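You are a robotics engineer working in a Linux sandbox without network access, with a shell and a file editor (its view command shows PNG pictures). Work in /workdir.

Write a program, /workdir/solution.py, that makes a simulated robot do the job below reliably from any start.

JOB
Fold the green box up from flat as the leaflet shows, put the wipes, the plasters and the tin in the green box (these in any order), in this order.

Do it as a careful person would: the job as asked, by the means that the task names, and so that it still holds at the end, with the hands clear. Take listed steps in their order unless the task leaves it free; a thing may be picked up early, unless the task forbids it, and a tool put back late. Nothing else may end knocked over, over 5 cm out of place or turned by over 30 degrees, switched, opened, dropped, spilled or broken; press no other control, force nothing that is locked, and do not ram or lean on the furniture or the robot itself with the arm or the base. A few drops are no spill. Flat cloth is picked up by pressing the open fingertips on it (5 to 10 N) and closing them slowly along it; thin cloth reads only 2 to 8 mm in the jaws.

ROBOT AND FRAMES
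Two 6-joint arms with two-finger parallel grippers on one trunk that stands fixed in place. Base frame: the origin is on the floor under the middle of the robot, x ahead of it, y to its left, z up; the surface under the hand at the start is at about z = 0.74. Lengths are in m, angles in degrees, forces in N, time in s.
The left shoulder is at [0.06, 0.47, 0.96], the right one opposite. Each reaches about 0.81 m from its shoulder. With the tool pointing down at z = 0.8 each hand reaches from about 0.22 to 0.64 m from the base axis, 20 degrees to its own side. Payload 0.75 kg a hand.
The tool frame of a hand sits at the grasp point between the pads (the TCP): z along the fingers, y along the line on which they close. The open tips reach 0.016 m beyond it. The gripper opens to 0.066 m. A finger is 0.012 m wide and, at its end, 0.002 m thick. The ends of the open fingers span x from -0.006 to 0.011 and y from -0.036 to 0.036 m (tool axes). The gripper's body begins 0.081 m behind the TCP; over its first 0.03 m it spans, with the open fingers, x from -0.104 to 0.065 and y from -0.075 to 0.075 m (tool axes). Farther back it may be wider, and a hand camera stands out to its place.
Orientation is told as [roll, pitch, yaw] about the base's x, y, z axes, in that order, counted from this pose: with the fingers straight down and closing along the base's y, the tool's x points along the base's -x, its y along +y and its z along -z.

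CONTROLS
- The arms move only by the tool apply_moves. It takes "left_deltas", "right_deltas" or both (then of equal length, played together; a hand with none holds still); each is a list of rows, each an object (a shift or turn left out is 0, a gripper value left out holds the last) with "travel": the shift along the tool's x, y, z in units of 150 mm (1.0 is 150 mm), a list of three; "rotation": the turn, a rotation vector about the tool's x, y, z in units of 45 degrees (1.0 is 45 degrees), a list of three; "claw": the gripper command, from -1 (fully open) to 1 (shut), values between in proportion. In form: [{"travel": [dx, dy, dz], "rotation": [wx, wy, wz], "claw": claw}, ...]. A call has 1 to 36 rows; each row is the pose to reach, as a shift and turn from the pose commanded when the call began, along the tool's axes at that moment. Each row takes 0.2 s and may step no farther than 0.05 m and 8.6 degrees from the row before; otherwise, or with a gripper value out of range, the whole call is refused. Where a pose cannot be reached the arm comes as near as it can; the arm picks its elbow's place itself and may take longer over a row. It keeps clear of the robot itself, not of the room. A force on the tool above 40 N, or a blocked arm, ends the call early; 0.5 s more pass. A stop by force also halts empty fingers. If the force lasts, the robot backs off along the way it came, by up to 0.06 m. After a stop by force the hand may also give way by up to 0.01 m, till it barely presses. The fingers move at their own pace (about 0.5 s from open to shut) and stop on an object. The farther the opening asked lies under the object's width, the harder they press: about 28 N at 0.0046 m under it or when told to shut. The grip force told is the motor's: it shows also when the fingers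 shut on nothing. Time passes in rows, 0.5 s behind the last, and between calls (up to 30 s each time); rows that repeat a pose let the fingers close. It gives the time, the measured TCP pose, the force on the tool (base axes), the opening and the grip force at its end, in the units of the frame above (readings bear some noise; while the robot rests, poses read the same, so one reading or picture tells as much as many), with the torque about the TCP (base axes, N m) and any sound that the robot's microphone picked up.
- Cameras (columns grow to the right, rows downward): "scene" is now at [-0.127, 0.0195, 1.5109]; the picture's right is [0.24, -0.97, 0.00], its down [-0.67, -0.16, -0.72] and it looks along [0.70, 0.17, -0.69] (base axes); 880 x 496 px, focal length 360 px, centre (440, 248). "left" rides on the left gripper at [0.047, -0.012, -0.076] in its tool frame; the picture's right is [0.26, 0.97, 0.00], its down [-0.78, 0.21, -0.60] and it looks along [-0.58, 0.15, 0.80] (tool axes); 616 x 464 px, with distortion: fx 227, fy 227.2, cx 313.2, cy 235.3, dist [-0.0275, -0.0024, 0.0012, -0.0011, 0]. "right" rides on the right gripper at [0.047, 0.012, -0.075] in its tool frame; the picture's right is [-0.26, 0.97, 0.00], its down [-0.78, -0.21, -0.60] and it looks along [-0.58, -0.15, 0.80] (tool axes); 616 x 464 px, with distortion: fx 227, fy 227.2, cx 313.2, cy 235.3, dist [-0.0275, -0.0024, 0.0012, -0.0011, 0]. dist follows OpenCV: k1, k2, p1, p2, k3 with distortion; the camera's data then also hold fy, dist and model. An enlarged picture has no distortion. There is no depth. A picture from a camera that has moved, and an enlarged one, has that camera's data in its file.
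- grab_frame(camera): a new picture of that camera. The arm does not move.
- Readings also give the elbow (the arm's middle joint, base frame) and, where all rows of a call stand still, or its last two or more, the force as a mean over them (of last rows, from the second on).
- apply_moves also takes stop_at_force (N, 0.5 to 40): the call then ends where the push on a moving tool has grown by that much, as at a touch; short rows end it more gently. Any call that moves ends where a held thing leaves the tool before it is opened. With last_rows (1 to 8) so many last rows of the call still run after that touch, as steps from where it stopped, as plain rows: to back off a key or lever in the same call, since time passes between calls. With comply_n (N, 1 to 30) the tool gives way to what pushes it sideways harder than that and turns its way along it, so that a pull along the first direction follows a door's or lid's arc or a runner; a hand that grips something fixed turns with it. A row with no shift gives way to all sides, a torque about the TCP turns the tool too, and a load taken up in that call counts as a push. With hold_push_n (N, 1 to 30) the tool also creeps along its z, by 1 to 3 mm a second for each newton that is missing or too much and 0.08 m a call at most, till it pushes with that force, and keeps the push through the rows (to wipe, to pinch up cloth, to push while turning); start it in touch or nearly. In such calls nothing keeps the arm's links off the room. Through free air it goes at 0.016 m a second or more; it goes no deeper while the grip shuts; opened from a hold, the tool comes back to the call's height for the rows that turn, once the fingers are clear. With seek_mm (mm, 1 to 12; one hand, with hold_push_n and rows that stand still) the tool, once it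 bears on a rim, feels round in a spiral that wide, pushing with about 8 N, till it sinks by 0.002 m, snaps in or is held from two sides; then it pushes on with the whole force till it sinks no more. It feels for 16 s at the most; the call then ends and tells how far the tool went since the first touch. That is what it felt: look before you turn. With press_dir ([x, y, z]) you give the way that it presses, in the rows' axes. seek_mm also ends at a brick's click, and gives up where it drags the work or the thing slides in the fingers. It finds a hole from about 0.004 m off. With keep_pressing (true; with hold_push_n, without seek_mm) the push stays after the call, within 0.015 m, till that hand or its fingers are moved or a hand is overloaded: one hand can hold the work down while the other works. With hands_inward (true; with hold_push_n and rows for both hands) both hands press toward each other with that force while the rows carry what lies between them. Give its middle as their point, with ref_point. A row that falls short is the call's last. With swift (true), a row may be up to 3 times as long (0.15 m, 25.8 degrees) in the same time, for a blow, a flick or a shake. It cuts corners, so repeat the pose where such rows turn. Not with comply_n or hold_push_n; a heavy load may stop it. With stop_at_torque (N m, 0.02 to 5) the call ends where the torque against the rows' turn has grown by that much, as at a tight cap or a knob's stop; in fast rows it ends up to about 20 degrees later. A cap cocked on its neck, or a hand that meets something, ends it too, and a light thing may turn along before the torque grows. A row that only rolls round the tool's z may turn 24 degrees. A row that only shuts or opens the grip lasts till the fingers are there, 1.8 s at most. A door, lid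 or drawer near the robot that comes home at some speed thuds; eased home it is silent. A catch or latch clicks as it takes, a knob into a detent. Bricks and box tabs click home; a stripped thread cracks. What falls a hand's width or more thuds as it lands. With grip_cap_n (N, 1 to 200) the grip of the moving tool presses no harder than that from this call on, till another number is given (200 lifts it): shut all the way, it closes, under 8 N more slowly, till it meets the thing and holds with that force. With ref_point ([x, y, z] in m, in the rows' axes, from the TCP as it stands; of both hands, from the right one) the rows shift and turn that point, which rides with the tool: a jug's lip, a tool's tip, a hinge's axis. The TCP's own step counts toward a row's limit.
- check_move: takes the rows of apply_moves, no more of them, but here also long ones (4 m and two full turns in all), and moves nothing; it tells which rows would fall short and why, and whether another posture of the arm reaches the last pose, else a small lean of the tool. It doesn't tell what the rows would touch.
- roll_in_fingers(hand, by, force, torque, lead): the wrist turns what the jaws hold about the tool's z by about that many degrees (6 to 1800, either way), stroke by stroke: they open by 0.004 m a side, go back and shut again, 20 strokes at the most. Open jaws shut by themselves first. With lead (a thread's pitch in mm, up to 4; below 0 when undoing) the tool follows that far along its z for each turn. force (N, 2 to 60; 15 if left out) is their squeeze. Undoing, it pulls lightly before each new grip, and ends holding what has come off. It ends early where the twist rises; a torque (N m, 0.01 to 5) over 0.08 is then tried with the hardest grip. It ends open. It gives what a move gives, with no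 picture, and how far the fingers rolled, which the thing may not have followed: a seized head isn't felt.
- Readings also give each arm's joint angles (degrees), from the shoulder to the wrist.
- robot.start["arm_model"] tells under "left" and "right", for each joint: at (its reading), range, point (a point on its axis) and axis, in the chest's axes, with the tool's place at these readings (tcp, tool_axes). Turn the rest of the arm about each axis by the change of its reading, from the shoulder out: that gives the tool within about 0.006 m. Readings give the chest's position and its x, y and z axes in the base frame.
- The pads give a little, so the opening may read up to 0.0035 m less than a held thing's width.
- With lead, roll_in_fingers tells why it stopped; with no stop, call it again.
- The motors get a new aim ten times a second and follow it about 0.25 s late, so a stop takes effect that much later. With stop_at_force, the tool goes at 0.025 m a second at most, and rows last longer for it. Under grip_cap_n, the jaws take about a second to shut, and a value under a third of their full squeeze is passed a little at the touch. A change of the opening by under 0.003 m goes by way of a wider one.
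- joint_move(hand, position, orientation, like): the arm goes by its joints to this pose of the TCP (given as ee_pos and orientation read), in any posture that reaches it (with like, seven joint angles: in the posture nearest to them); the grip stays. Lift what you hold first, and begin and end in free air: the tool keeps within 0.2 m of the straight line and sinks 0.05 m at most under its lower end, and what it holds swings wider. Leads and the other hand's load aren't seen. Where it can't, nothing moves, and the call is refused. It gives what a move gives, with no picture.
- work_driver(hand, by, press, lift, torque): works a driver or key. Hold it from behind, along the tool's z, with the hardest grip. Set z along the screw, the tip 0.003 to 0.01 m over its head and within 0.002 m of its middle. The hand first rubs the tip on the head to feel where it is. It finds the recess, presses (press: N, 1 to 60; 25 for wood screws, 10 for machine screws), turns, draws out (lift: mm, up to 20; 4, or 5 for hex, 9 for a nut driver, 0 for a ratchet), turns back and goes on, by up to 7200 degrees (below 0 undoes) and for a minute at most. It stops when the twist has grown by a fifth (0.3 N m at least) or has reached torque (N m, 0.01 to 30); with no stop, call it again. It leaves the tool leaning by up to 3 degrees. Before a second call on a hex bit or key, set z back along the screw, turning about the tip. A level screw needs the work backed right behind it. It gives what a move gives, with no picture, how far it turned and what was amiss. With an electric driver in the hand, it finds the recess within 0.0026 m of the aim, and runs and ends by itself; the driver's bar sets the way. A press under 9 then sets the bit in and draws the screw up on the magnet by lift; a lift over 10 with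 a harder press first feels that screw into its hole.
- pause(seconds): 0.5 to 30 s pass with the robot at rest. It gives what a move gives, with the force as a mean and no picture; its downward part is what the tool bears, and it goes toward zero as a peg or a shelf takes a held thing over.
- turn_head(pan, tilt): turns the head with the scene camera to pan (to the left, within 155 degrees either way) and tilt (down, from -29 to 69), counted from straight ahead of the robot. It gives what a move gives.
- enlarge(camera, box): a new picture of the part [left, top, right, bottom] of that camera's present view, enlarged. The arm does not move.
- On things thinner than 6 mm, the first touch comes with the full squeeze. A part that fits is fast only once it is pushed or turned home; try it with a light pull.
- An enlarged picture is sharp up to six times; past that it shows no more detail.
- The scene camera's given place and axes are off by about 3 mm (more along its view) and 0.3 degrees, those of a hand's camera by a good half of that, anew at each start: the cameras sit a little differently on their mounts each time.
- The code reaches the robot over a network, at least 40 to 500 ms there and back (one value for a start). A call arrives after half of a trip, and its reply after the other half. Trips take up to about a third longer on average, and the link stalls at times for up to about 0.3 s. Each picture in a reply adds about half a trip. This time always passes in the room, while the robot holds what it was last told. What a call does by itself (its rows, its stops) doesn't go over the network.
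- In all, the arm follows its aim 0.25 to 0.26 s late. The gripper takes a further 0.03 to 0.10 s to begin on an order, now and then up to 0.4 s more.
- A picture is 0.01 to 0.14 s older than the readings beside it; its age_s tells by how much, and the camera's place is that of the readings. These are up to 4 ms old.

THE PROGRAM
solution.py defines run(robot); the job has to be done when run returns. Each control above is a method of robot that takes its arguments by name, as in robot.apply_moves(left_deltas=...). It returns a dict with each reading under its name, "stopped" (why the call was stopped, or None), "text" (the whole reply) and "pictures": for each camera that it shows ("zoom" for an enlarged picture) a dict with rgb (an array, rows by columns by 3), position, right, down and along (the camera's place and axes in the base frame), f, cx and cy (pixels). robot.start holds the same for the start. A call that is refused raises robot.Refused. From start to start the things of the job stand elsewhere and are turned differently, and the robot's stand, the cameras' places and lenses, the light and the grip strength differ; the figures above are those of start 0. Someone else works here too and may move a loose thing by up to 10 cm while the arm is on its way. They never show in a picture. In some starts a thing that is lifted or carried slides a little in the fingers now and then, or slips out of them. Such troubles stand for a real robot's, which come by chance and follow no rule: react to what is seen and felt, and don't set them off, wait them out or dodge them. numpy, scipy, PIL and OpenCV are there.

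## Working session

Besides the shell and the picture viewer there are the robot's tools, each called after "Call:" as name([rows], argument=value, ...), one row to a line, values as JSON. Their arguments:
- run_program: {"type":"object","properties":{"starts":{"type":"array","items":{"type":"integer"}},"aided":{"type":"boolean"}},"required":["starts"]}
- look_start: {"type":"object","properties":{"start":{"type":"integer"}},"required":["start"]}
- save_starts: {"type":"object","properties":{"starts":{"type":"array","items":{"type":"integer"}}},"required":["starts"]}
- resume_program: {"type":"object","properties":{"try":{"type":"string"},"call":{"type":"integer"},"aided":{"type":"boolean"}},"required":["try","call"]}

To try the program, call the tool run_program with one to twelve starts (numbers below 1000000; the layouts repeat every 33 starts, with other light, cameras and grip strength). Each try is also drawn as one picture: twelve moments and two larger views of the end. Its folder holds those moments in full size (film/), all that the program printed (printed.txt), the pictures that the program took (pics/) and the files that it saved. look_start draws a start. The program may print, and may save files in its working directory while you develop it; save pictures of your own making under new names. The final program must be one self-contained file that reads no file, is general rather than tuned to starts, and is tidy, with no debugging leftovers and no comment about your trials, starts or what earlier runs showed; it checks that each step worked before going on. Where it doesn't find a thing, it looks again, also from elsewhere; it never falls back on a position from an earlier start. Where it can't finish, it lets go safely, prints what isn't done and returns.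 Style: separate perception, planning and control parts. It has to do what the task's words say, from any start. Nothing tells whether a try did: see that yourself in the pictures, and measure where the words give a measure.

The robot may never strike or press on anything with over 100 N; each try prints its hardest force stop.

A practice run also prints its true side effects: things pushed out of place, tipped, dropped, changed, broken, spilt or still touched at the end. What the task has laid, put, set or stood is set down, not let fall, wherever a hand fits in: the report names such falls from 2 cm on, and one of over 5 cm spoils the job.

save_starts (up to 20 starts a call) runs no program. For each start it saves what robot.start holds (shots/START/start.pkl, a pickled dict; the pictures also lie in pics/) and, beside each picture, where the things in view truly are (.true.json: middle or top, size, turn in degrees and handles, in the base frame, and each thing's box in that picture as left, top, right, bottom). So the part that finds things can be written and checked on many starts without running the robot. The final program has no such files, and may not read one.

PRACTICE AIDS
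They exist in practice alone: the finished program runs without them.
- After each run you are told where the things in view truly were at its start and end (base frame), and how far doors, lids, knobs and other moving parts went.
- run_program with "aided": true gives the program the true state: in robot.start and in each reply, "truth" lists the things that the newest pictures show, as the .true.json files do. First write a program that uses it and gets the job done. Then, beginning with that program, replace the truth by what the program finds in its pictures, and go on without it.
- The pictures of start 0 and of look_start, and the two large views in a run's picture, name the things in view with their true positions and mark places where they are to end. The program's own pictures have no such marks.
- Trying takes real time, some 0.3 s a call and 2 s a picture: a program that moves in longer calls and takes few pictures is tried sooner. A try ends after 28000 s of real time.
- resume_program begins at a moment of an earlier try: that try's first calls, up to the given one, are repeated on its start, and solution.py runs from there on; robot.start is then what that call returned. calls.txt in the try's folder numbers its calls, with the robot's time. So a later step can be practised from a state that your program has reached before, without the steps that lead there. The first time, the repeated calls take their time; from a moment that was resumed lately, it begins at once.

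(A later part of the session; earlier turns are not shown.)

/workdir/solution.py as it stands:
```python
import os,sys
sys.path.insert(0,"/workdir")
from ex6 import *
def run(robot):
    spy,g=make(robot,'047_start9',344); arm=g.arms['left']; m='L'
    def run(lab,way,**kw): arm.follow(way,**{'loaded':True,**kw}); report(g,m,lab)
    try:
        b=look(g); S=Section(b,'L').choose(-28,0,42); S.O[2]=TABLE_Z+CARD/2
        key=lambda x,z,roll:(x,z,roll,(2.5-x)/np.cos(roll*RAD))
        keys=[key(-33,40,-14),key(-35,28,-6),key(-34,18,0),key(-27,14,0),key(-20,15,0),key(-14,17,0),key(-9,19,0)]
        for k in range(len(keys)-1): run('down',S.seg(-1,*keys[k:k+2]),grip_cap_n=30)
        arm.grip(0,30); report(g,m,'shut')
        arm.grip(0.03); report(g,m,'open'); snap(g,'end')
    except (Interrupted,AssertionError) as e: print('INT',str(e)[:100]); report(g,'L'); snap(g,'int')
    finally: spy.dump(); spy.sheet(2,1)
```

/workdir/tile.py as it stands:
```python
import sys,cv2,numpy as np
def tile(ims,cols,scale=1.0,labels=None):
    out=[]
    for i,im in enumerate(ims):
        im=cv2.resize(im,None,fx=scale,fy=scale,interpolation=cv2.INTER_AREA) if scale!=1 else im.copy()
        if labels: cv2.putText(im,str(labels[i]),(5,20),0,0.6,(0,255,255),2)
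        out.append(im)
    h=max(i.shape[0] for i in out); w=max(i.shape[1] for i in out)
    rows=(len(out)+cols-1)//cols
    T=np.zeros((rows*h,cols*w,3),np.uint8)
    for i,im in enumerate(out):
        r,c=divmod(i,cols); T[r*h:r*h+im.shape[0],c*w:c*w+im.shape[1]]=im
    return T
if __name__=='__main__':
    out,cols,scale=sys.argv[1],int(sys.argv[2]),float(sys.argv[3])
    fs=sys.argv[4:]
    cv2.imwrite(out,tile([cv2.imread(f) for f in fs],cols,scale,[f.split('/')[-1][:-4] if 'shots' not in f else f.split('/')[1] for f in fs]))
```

View /workdir/v/a.png

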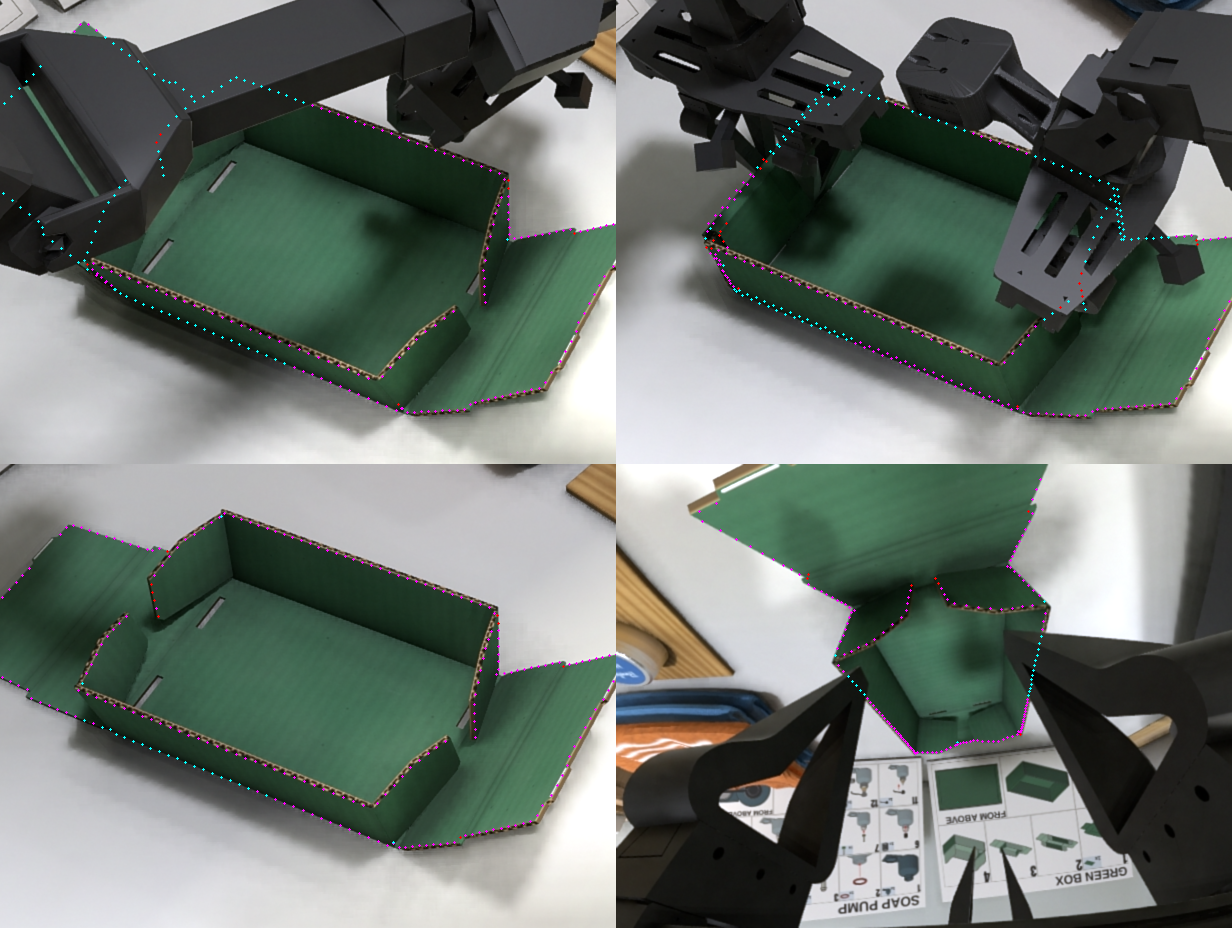

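```bash
cd /workdir; ls; ls src; cat src/a_geo.py
```

```text
__pycache__
build.py
ctl.py
deck.pkl
dev.py
err.pkl
ex3.py
ex4.py
ex5.py
ex6.py
kin.py
lib.py
old
pics
pr.sh
runs
shots
sol.py
solution.py
src
start0
summ.py
tile.py
top.py
tv.py
v
vis.py
a_geo.py
b_see.py
"""Folds the green box up from flat and puts the wipes, the plasters and the tin into it.

GEOMETRY    the arms' kinematics and the box as a tree of hinged panels
PERCEPTION  finds the box, the goods and the free table in pictures, and calibrates the arms
PLANNING    hand poses for each fold, and places on the table where all of them are reachable
CONTROL     moves the soft arms through true poses
JOB         looks, picks the next step, does it and looks again

Lengths are in metres and angles in degrees; tables of box measures and fold keys are in millimetres.
A hand's pose is the point midway between its fingertips and the tool's axes.
"""
import re

import cv2
import numpy as np
from scipy.spatial.transform import Rotation

# ---------------------------------------------------------------------------------------------
# GEOMETRY
# ---------------------------------------------------------------------------------------------

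X, Y, Z = np.eye(3)
RAD = np.pi / 180
MM = 0.001
TABLE_Z = 0.74

R_DOWN = np.diag([-1.0, 1.0, -1.0])
HALF_TURN = np.diag([-1.0, -1.0, 1.0])
FLANGE_TO_TOOL = np.array([[0.0, 0, 1], [0, 1, 0], [-1, 0, 0]])
SHOULDER = {"left": np.array([0.06, 0.47, 0.96]), "right": np.array([0.06, -0.47, 0.96])}
SENSE = {"left": -1, "right": 1}
UPPER_ARM, FOREARM, HAND = np.array([0.06, 0.0, 0.3]), 0.3, 0.2
TIP = np.array([0.004, 0.0, 0.016])
FULL_OPEN = 0.066


def unit(v):
    return np.asarray(v, float) / np.linalg.norm(v)


def turn(vector):
    """Rotation matrix of a rotation vector."""
    return cv2.Rodrigues(np.radians(np.asarray(vector, float)))[0]


def rot(axis, angle):
    return turn(unit(axis) * angle)


def rotvec(R):
    return Rotation.from_matrix(R).as_rotvec(degrees=True)


def rpy(roll, pitch, yaw):
    return rot(Z, yaw) @ rot(Y, pitch) @ rot(X, roll) @ R_DOWN


def tool_axes(pointing, closing):
    z = unit(pointing)
    y = unit(closing - z * (closing @ z))
    return np.c_[np.cross(y, z), y, z]


def polar(radius, angle):
    return radius * np.array([np.cos(angle * RAD), np.sin(angle * RAD)])


def wrap(angle, period=360):
    return (angle + period / 2) % period - period / 2


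def chain(hand, q):
    """TCP pose for six joint angles, with each joint's axis and a point on it."""
    s, p = SENSE[hand], SHOULDER[hand]
    R, axes, points = np.eye(3), [], []
    links = (None, UPPER_ARM, FOREARM * X, None, None, HAND * X)
    for axis, angle, link in zip((s * Z, Y, Y, s * X, Y, s * X), q - np.array([0, 0, 90, 0, 0, 0]), links):
        axes.append(R @ axis)
        points.append(p)
        R = R @ turn(axis * angle)
        if link is not None:
            p = p + R @ link
    return p, R @ FLANGE_TO_TOOL, np.array(axes), np.array(points)


def posture(hand, p, R):
    """Joint angles (elbow up, wrist bent down), spare reach, wrist and elbow for any array of TCP poses."""
    s, upper = SENSE[hand], np.linalg.norm(UPPER_ARM)
    wrist = p - HAND * R[..., 2]
    x, y, z = np.moveaxis(wrist - SHOULDER[hand], -1, 0)
    out, far, yaw = np.hypot(x, y), np.sqrt(x * x + y * y + z * z), np.arctan2(y, x)
    rise = np.arctan2(z, out) + np.arccos(np.clip((upper ** 2 + far ** 2 - FOREARM ** 2) / (2 * upper * far), -1, 1))
    slope = np.arctan2(z - upper * np.sin(rise), out - upper * np.cos(rise))
    forward = np.stack([np.cos(slope) * np.cos(yaw), np.cos(slope) * np.sin(yaw), np.sin(slope)], -1)
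    side = np.stack([-np.sin(yaw), np.cos(yaw), 0 * yaw], -1)
    W = np.stack([forward, side, np.cross(forward, side)], -2) @ R @ FLANGE_TO_TOOL.T
    shoulder = np.pi / 2 - np.arctan2(UPPER_ARM[0], UPPER_ARM[2]) - rise
    q = np.stack([s * yaw, shoulder, np.pi / 2 - shoulder - slope, s * np.arctan2(W[..., 1, 0], -W[..., 2, 0]),
                  np.arccos(np.clip(W[..., 0, 0], -1, 1)), s * np.arctan2(W[..., 0, 1], W[..., 0, 2])], -1)
    return q / RAD, upper + FOREARM - far, wrist, wrist - FOREARM * forward


CARD = 0.0028
FLOOR_Z = TABLE_Z + CARD / 2
HALF_LENGTH, HALF_WIDTH, WALL = 98.3, 61.5, 58.0
SIGN = {"F": -1, "B": 1, "L": -1, "R": 1}
EARS = ("LF", "RF", "LB", "RB")


def blank_panels():
    """Panels of the blank: parent, a point on the crease, its axis, corners, and which sides are cut edges.

    F and B are the long walls; each end L and R has two ears and a flap of outer wall, top strip and inner wall.
    """
    corners = [(HALF_LENGTH * sx, HALF_WIDTH * sy) for sx, sy in ((1, -1), (1, 1), (-1, 1), (-1, -1))]
    panels = {"base": (None, (0, 0, 0), Z, corners, ())}
    ear = [(95, 64), (149, 65), (152, 67.6), (152, 102.2), (127, 115.5), (95, 117.3)]
    for wall in "FB":
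        sy = SIGN[wall]
        corners = [(x, y * sy) for x, y in ((95, HALF_WIDTH), (95, 119.5), (-95, 119.5), (-95, HALF_WIDTH))]
        panels[wall] = ("base", (0, HALF_WIDTH * sy, 0), X * sy, corners, (1,))
        for end in "LR":
            sx = SIGN[end]
            panels[end + wall] = (wall, (95 * sx, 0, 0), -Y * sx, [(x * sx, y * sy) for x, y in ear], (0, 1, 2, 3, 4))
    for end in "LR":
        sx = SIGN[end]
        for part, parent, x0, x1, y0, y1, cut in (("o", "base", HALF_LENGTH, 156.3, 63, 63, (0, 2)),
                                                  ("t", end + "o", 156.3, 163.2, 59, 58.7, (0, 2)),
                                                  ("i", end + "t", 163.2, 219.2, 58.7, 56.3, (0, 1, 2))):
            corners = [(x0 * sx, -y0), (x1 * sx, -y1), (x1 * sx, y1), (x0 * sx, y0)]
            panels[end + part] = (parent, (x0 * sx, 0, 0), -Y * sx, corners, cut)
    return {name: dict(parent=parent, pivot=np.array(pivot) * MM, axis=axis, cut=cut,
                       corners=np.c_[corners, np.zeros(len(corners))] * MM)
            for name, (parent, pivot, axis, corners, cut) in panels.items()}


def panel_edges(panels):
    """Points along all sides (panel, point, outward direction, cut or not) and each panel's bounding lines."""
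    rows, bounds = [], np.zeros((len(panels), 6, 3))
    for k, panel in enumerate(panels.values()):
        corners = panel["corners"]
        for side, (a, b) in enumerate(zip(corners, np.roll(corners, -1, 0))):
            outward = unit(np.cross(b - a, Z))
            outward *= np.sign(outward @ (a - corners.mean(0)))
            bounds[k, side] = outward[0], outward[1], -outward @ a
            count = max(1, int(np.linalg.norm(b - a) / 0.006))
            for point in a + np.outer(np.arange(count) + 0.5, b - a) / count:
                on_tab = abs(point[0]) > 0.219 and 0.020 < abs(point[1]) < 0.044
                rows.append(np.r_[k, point + outward * CARD * on_tab, outward, side in panel["cut"]])
    rows = np.array(rows)
    return rows[:, 0].astype(int), rows[:, 1:4], rows[:, 4:7], rows[:, 7] > 0, bounds


def lineage(name):
    return [name] + lineage(PANELS[name]["parent"]) if name else []


PANELS = blank_panels()
HINGES = list(PANELS)[1:]
MOVES_WITH = np.array([[hinge in lineage(name) for hinge in HINGES] for name in PANELS])
EDGE_PANEL, EDGE_POINT, EDGE_OUTWARD, EDGE_CUT, PANEL_BOUNDS = panel_edges(PANELS)


class Box:
    """The box on the table, from its state: x, y, yaw and the angles of its creases."""

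    def __init__(self, state):
        self.state = np.array(state, float)
        self.p, self.yaw, self.R = np.r_[self.state[:2], FLOOR_Z], self.state[2], rot(Z, self.state[2])
        self.angle = dict(zip(HINGES, self.state[3:]))
        self.frames = {"base": (self.p, self.R)}
        for name in HINGES:
            panel = PANELS[name]
            (p, R), fold = self.frames[panel["parent"]], turn(panel["axis"] * self.angle[name])
            self.frames[name] = p + R @ (panel["pivot"] - fold @ panel["pivot"]), R @ fold
        self.origins, self.axes = (np.array(part) for part in zip(*self.frames.values()))

    def point(self, panel, local):
        p, R = self.frames[panel]
        return np.asarray(local) @ R.T + p

    def place(self, panels, local):
        return self.origins[panels] + np.einsum("nij,nj->ni", self.axes[panels], local)

    def folded(self, **angles):
        return Box(np.r_[self.state[:3], [angles.get(name, self.angle[name]) for name in HINGES]])

    def moved(self, spot):
        return Box(np.r_[spot, self.state[3:]])

    def first_hit(self, eye, points):
        """Where the ray from the eye through each point meets a panel, as a share of the way to the point."""
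        start = np.einsum("pji,pj->pi", self.axes, eye - self.origins)[:, None]
        way = (points - eye) @ self.axes
        share = -start[..., 2] / (way[..., 2] + 1e-12)
        hit = start + way * share[..., None]
        hit[..., 2] = 1
        inside = (hit @ PANEL_BOUNDS.transpose(0, 2, 1)).max(2) <= 0
        return np.where(inside & (share > 0), share, np.inf).min(0)
```

```bash
cd /workdir; cat src/b_see.py; cat build.py; cat tv.py
```

```text
# ---------------------------------------------------------------------------------------------
# PERCEPTION
# ---------------------------------------------------------------------------------------------

class Picture:
    """A white-balanced camera picture with its lens; the belief corrects its place (p, R)."""

    def __init__(self, data, source, reading=None):
        self.source, self.reading = source, reading
        self.told_p = np.array(data["position"], float)
        self.told_R = Rotation.from_matrix(np.array([data["right"], data["down"], data["along"]]).T).as_matrix()
        self.p, self.R = self.told_p, self.told_R
        self.f = np.array([data["f"], data.get("fy", data["f"])])
        self.c = np.array([data["cx"], data["cy"]]) - 0.5
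        self.k = np.array(data.get("dist", np.zeros(5)), float)
        image = cv2.GaussianBlur(data["rgb"].astype(np.float32), (0, 0), 0.6)
        pixels = image[::4, ::4].reshape(-1, 3)
        darkest = pixels.min(1)
        pale = pixels[(darkest > 0.7 * pixels.max(1)) & (darkest > 0.6 * np.percentile(darkest, 97))]
        white = np.median(pale, 0) if len(pale) > 100 else np.full(3, 170.0)
        self.colour = (image / white).astype(np.float32)

    def project(self, P):
        Q = (P - self.p) @ self.R
        z = np.maximum(Q[..., 2], 0.01)
        x, y, k = Q[..., 0] / z, Q[..., 1] / z, self.k
        r2 = np.minimum(x * x + y * y, 4.0)
        gain = 1 + k[0] * r2 + k[1] * r2 * r2
        return np.stack([x * gain + 2 * k[2] * x * y + k[3] * (r2 + 2 * x * x),
                         y * gain + k[2] * (r2 + 2 * y * y) + 2 * k[3] * x * y], -1) * self.f + self.c

    def shows(self, P, margin=5):
        Q, uv = (P - self.p) @ self.R, self.project(P)
        size = np.array(self.colour.shape[1::-1])
        return ((Q[..., 2] > 0.015) & (np.hypot(Q[..., 0], Q[..., 1]) < 1.8 * Q[..., 2])
                & ((uv > margin) & (uv < size - 1 - margin)).all(-1))

    def sample(self, uv):
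        return cv2.remap(self.colour, uv.astype(np.float32), None, cv2.INTER_LINEAR)


def is_card(colour):
    r, g, b = np.moveaxis(colour, -1, 0)
    return (g - r > 0.11 * (g + r + 0.1)) & (g > b)


def is_cut_edge(colour):
    r, g, b = np.moveaxis(colour, -1, 0)
    return (r - b > 0.1 * (r + b + 0.1)) & ~is_card(colour)


def is_robot(colour):
    return (colour.mean(-1) < 0.36) & ~is_card(colour) & ~is_cut_edge(colour)


def visible_edges(box, pic):
    """Where the picture should show green card end, at a brown cut edge or against the table.

    Returns panel, point in the blank, pixel, outward normal and a short step along the edge for each place.
    """
    axes = box.axes[EDGE_PANEL]
    facing = np.sign(((pic.p - box.origins) * box.axes[..., 2]).sum(1))[EDGE_PANEL, None]
    local = EDGE_POINT + Z * facing * CARD / 2
    P, outward = box.place(EDGE_PANEL, local), np.einsum("nij,nj->ni", axes, EDGE_OUTWARD)
    uv = pic.project(P)
    along = pic.project(P + np.cross(outward, axes[..., 2]) * 0.002) - uv
    normal = along[:, ::-1] * [1, -1] / (np.linalg.norm(along, axis=1, keepdims=True) + 1e-9)
    normal *= np.sign(((pic.project(P + outward * MM) - uv) * normal).sum(1, keepdims=True))
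    band = ((pic.project(P - axes[..., 2] * facing * CARD) - uv) * normal).sum(1)
    pixel = normal @ pic.R[:, :2].T * ((P - pic.p) @ pic.R[:, 2:]) / pic.f[0]
    here, inside, outside = box.first_hit(pic.p, np.r_[P, P - 4 * pixel, P + 4 * pixel]).reshape(3, -1)
    banded = EDGE_CUT & (band > 1.5)
    keep = pic.shows(P) & (here > 0.999) & np.isfinite(inside) & (banded | np.isinf(outside))
    keep &= np.linalg.norm(along, axis=1) > 0.5
    return EDGE_PANEL[keep], local[keep], uv[keep], normal[keep], along[keep]


def find_edges(pic, uv, normal, along, reach):
    """Offset along each normal of the nearest end of green card; whether found; whether the robot is in the way."""
    offsets = np.arange(-reach - 4, reach + 5)
    line = uv[:, None] + normal[:, None] * offsets[:, None]
    colour = sum(pic.sample(line + along[:, None] * k) for k in (-1, 0, 1)) / 3
    green, light, card = colour[..., 1] - colour[..., 0], colour.mean(-1), is_card(colour)
    ground = is_cut_edge(colour) | ~card & (light > 0.3)

    def at(values, k):
        return values[:, 4 + k:len(offsets) - 4 + k]

    before, step, after = (at(green, k - 1) - at(green, k + 1) for k in (-1, 0, 1))
    good = (step >= after) & (step > before) & (step > 0.3 * at(green, -2))
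    good &= (at(card, -2) | at(card, -3)) & at(card, -4) & (at(ground, 1) | at(ground, 2) | at(ground, 3))
    rows, best = np.arange(len(uv)), np.where(good, np.abs(offsets[4:-4]), 1e3).argmin(1)
    a, b, c = before[rows, best], step[rows, best], after[rows, best]
    offset = offsets[4 + best] + np.clip(0.5 * (a - c) / np.minimum(a - 2 * b + c, -1e-6), -1, 1)
    return offset, good[rows, best], is_robot(colour[:, [reach, reach + 8]]).any(1)


def evidence(box, pics, tolerance=3):
    """For each panel, how many of its edge points the pictures confirm and how many they deny."""
    counts = np.zeros((2, len(PANELS)))
    for pic in pics:
        panels, _, uv, normal, along = visible_edges(box, pic)
        if len(panels):
            offset, found, covered = find_edges(pic, uv, normal, along, tolerance)
            counts[0] += np.bincount(panels, found * (1 - 0.5 * (offset / (tolerance + 1)) ** 2), len(PANELS))
            counts[1] += np.bincount(panels, ~found & ~covered, len(PANELS))
    return counts


BOX = slice(0, 15)
ARM = {"left": slice(15, 27), "right": slice(27, 39)}
MOUNT = {"left": slice(39, 45), "right": slice(45, 51), "scene": slice(51, 57)}
ARM_SPREAD = np.array([0.5, 0.6, 0.6, 2.5, 2.5, 2.5] + [0.006] * 3 + [0.3] * 3)
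ARM_DRIFT = np.array([0.02, 0.02, 0.02, 0.08, 0.08, 0.08] + [0.0002] * 3 + [0.0] * 3)
MOUNT_SPREAD = np.array([0.002] * 3 + [0.25] * 3)
SCENE_SPREAD = np.array([0.003, 0.003, 0.006, 0.3, 0.3, 0.3])
HAND_JITTER = np.array([0.0005] * 3 + [0.12] * 3)
SCENE_JITTER = np.array([0.0003] * 3 + [0.02] * 3)


class Belief:
    """One Gaussian estimate of the box, of the errors in the arms' readings and of the cameras' mounts."""

    def __init__(self):
        spread = np.r_[np.ones(15), ARM_SPREAD, ARM_SPREAD, MOUNT_SPREAD, MOUNT_SPREAD, SCENE_SPREAD]
        self.x, self.C = np.zeros(len(spread)), np.diag(spread ** 2)

    @property
    def box(self):
        return Box(self.x[BOX])

    def assume(self, index, value, spread):
        self.x[index] = value
        self.C[index, :] = 0
        self.C[:, index] = 0
        self.C[index, index] = np.square(spread)

    def expect(self, spread, **angles):
        for name, angle in angles.items():
            self.assume(3 + HINGES.index(name), angle, spread)

    def loosen(self, part, spread):
        self.C[part, part] += np.diag(np.square(spread))

    def true_tool(self, hand, reading, x=None):
        """True TCP pose for a reading (position, axes, joints), with the joints' axes and places."""
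        error, (p, R, q) = (self.x if x is None else x)[ARM[hand]], reading
        p0, R0 = chain(hand, q)[:2]
        p1, R1, axes, points = chain(hand, q + error[:6])
        tilt, shoulder = turn(error[9:]), SHOULDER[hand]
        return shoulder + error[6:9] + tilt @ (p1 + p - p0 - shoulder), tilt @ R1 @ R0.T @ R, axes, points + error[6:9]

    def as_read(self, hand, p, R):
        """The joint angles that the arm reads when its TCP truly has this pose, and its spare reach."""
        error, shoulder = self.x[ARM[hand]], SHOULDER[hand]
        tilt = turn(error[9:]).T
        q, spare = posture(hand, shoulder + tilt @ (p - shoulder - error[6:9]), tilt @ R)[:2]
        return wrap(q - error[:6]), spare

    def locate(self, pic, x=None, jitter=0.0):
        """Sets the picture's true place; returns the motions (column, axis, pivot, shift) that it depends on."""
        x = self.x if x is None else x
        p, R, motions, none = pic.told_p, pic.told_R, [], np.zeros(3)
        if pic.source != "scene":
            tool_p, tool_R, axes, points = self.true_tool(pic.source, pic.reading, x)
            change, first = tool_R @ pic.reading[1].T, ARM[pic.source].start
            p, R = tool_p + change @ (p - pic.reading[0]), change @ R
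            motions += [(first + i, axes[i], points[i], none) for i in range(6)]
            motions += [(first + 6 + i, none, none, axis) for i, axis in enumerate((X, Y, Z))]
            motions += [(first + 9 + i, axis, points[0], none) for i, axis in enumerate((X, Y, Z))]
        mount, first = x[MOUNT[pic.source]] + jitter, MOUNT[pic.source].start
        pic.p, pic.R = p + R @ mount[:3], R @ turn(mount[3:])
        motions += [(first + i, none, none, R[:, i]) for i in range(3)]
        return motions + [(first + 3 + i, R[:, i], pic.p, none) for i in range(3)]

    def linearise(self, pic, x, jitter, panels, local, normal):
        """Projected model points and the derivatives of their offsets along the normals."""
        box, motions = Box(x[BOX]), self.locate(pic, x, jitter)
        P = box.place(panels, local)
        uv = pic.project(P)
        slope = np.stack([((pic.project(P + axis * 1e-5) - uv) * normal).sum(1) / 1e-5 for axis in (X, Y, Z)], 1)
        moment, J = np.cross(P, slope), np.zeros((len(P), len(x)))

        def rate(axis, pivot):
            return (moment @ axis + slope @ np.cross(pivot, axis)) * RAD

        J[:, :2], J[:, 2] = slope[:, :2], rate(Z, box.p)
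        for i, name in enumerate(HINGES):
            axis, pivot = box.frames[name][1] @ PANELS[name]["axis"], box.point(name, PANELS[name]["pivot"])
            J[:, 3 + i] = MOVES_WITH[panels, i] * rate(axis, pivot)
        for column, axis, pivot, shift in motions:
            J[:, column] = -rate(axis, pivot) - slope @ shift
        return uv, J

    def fitted(self, pics, reaches):
        """A new belief whose model lies on the pictures' edges, searched within shrinking reaches (pixels)."""
        n = len(self.x)
        jitter = np.concatenate([SCENE_JITTER if pic.source == "scene" else HAND_JITTER for pic in pics])
        own = [slice(n + 6 * i, n + 6 * i + 6) for i in range(len(pics))]
        C = np.diag(np.r_[np.zeros(n), jitter] ** 2)
        C[:n, :n] = self.C
        prior, known = np.r_[self.x, 0 * jitter], np.linalg.inv(C)
        state = prior.copy()
        for reach in reaches:
            matches = []
            for pic, part in zip(pics, own):
                self.locate(pic, state[:n], state[part])
                panels, local, uv, normal, along = visible_edges(Box(state[BOX]), pic)
                if len(panels):
                    offset, found, _ = find_edges(pic, uv, normal, along, reach)
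                    target = uv + normal * offset[:, None]
                    matches.append((pic, part, panels[found], local[found], target[found], normal[found]))
            for _ in range(2):
                H, gradient = known.copy(), known @ (state - prior)
                for pic, part, panels, local, target, normal in matches:
                    uv, J = self.linearise(pic, state[:n], state[part], panels, local, normal)
                    J = np.c_[J, np.zeros((len(J), len(jitter)))]
                    J[:, part] = J[:, MOUNT[pic.source]]
                    miss = ((uv - target) * normal).sum(1)
                    weight = 0.35 / (max(1.0, reach / 4) ** 2 + miss ** 2)
                    H, gradient = H + J.T @ (J * weight[:, None]), gradient + J.T @ (weight * miss)
                state = state - np.linalg.solve(H, gradient)
        result = Belief()
        result.x, result.C = state[:n], np.linalg.inv(H)[:n, :n]
        for pic, part in zip(pics, own):
            result.locate(pic, jitter=state[part])
        return result
import glob,sys
code=''.join(open(f).read() for f in sorted(glob.glob('/workdir/src/[a-z]_*.py')))
open('/workdir/sol.py','w').write(code)
if 'final' in sys.argv: open('/workdir/solution.py','w').write(code)
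"""dev helpers for offline vision tests"""
import json,pickle,time
from sol import *
from tile import tile
np.set_printoptions(precision=2,suppress=True,linewidth=200,legacy='1.25')
SHORT={'front wall':'F','back wall':'B','left front ear':'LF','right front ear':'RF','left back ear':'LB','right back ear':'RB','left outer wall':'Lo','left wall top':'Lt','left inner wall':'Li','right outer wall':'Ro','right wall top':'Rt','right inner wall':'Ri'}
def true_box(T):
    t=T['green box']; x=np.r_[t['centre'][:2],t['yaw'],np.zeros(12)]
    for k,v in SHORT.items():
        if 'green box '+k in T: x[3+HINGES.index(v)]=T['green box '+k]['now']
    return Box(x)
def load(f):
    d=json.load(open(f+'.json')); d['rgb']=cv2.imread(f+'.png')[...,::-1]; return d
def draw(pic,box,tol=3):
    im=np.ascontiguousarray(np.clip(pic.colour[...,::-1]*210,0,255).astype('u1'))
    _,_,uv,nr,al=visible_edges(box,pic)
    if len(uv):
        d,ok,cov=find_edges(pic,uv,nr,al,tol)
        for u,o,c in zip(uv,ok,cov): cv2.circle(im,tuple(np.round(u).astype(int)),1,(255,0,255) if o else (255,255,0) if c else (0,0,255),-1)
    return im[16:480,132:748] if im.shape[1]>700 else im
def shots_truth(i):
    T={}
    for c in ['scene','left','right']:
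        for t in json.load(open(f'/workdir/shots/{i}/pics/000_{c}.true.json'))['things']: T[t['name']]=t
    return T
def shots_start(i): return pickle.load(open(f'/workdir/shots/{i}/start.pkl','rb'))
```

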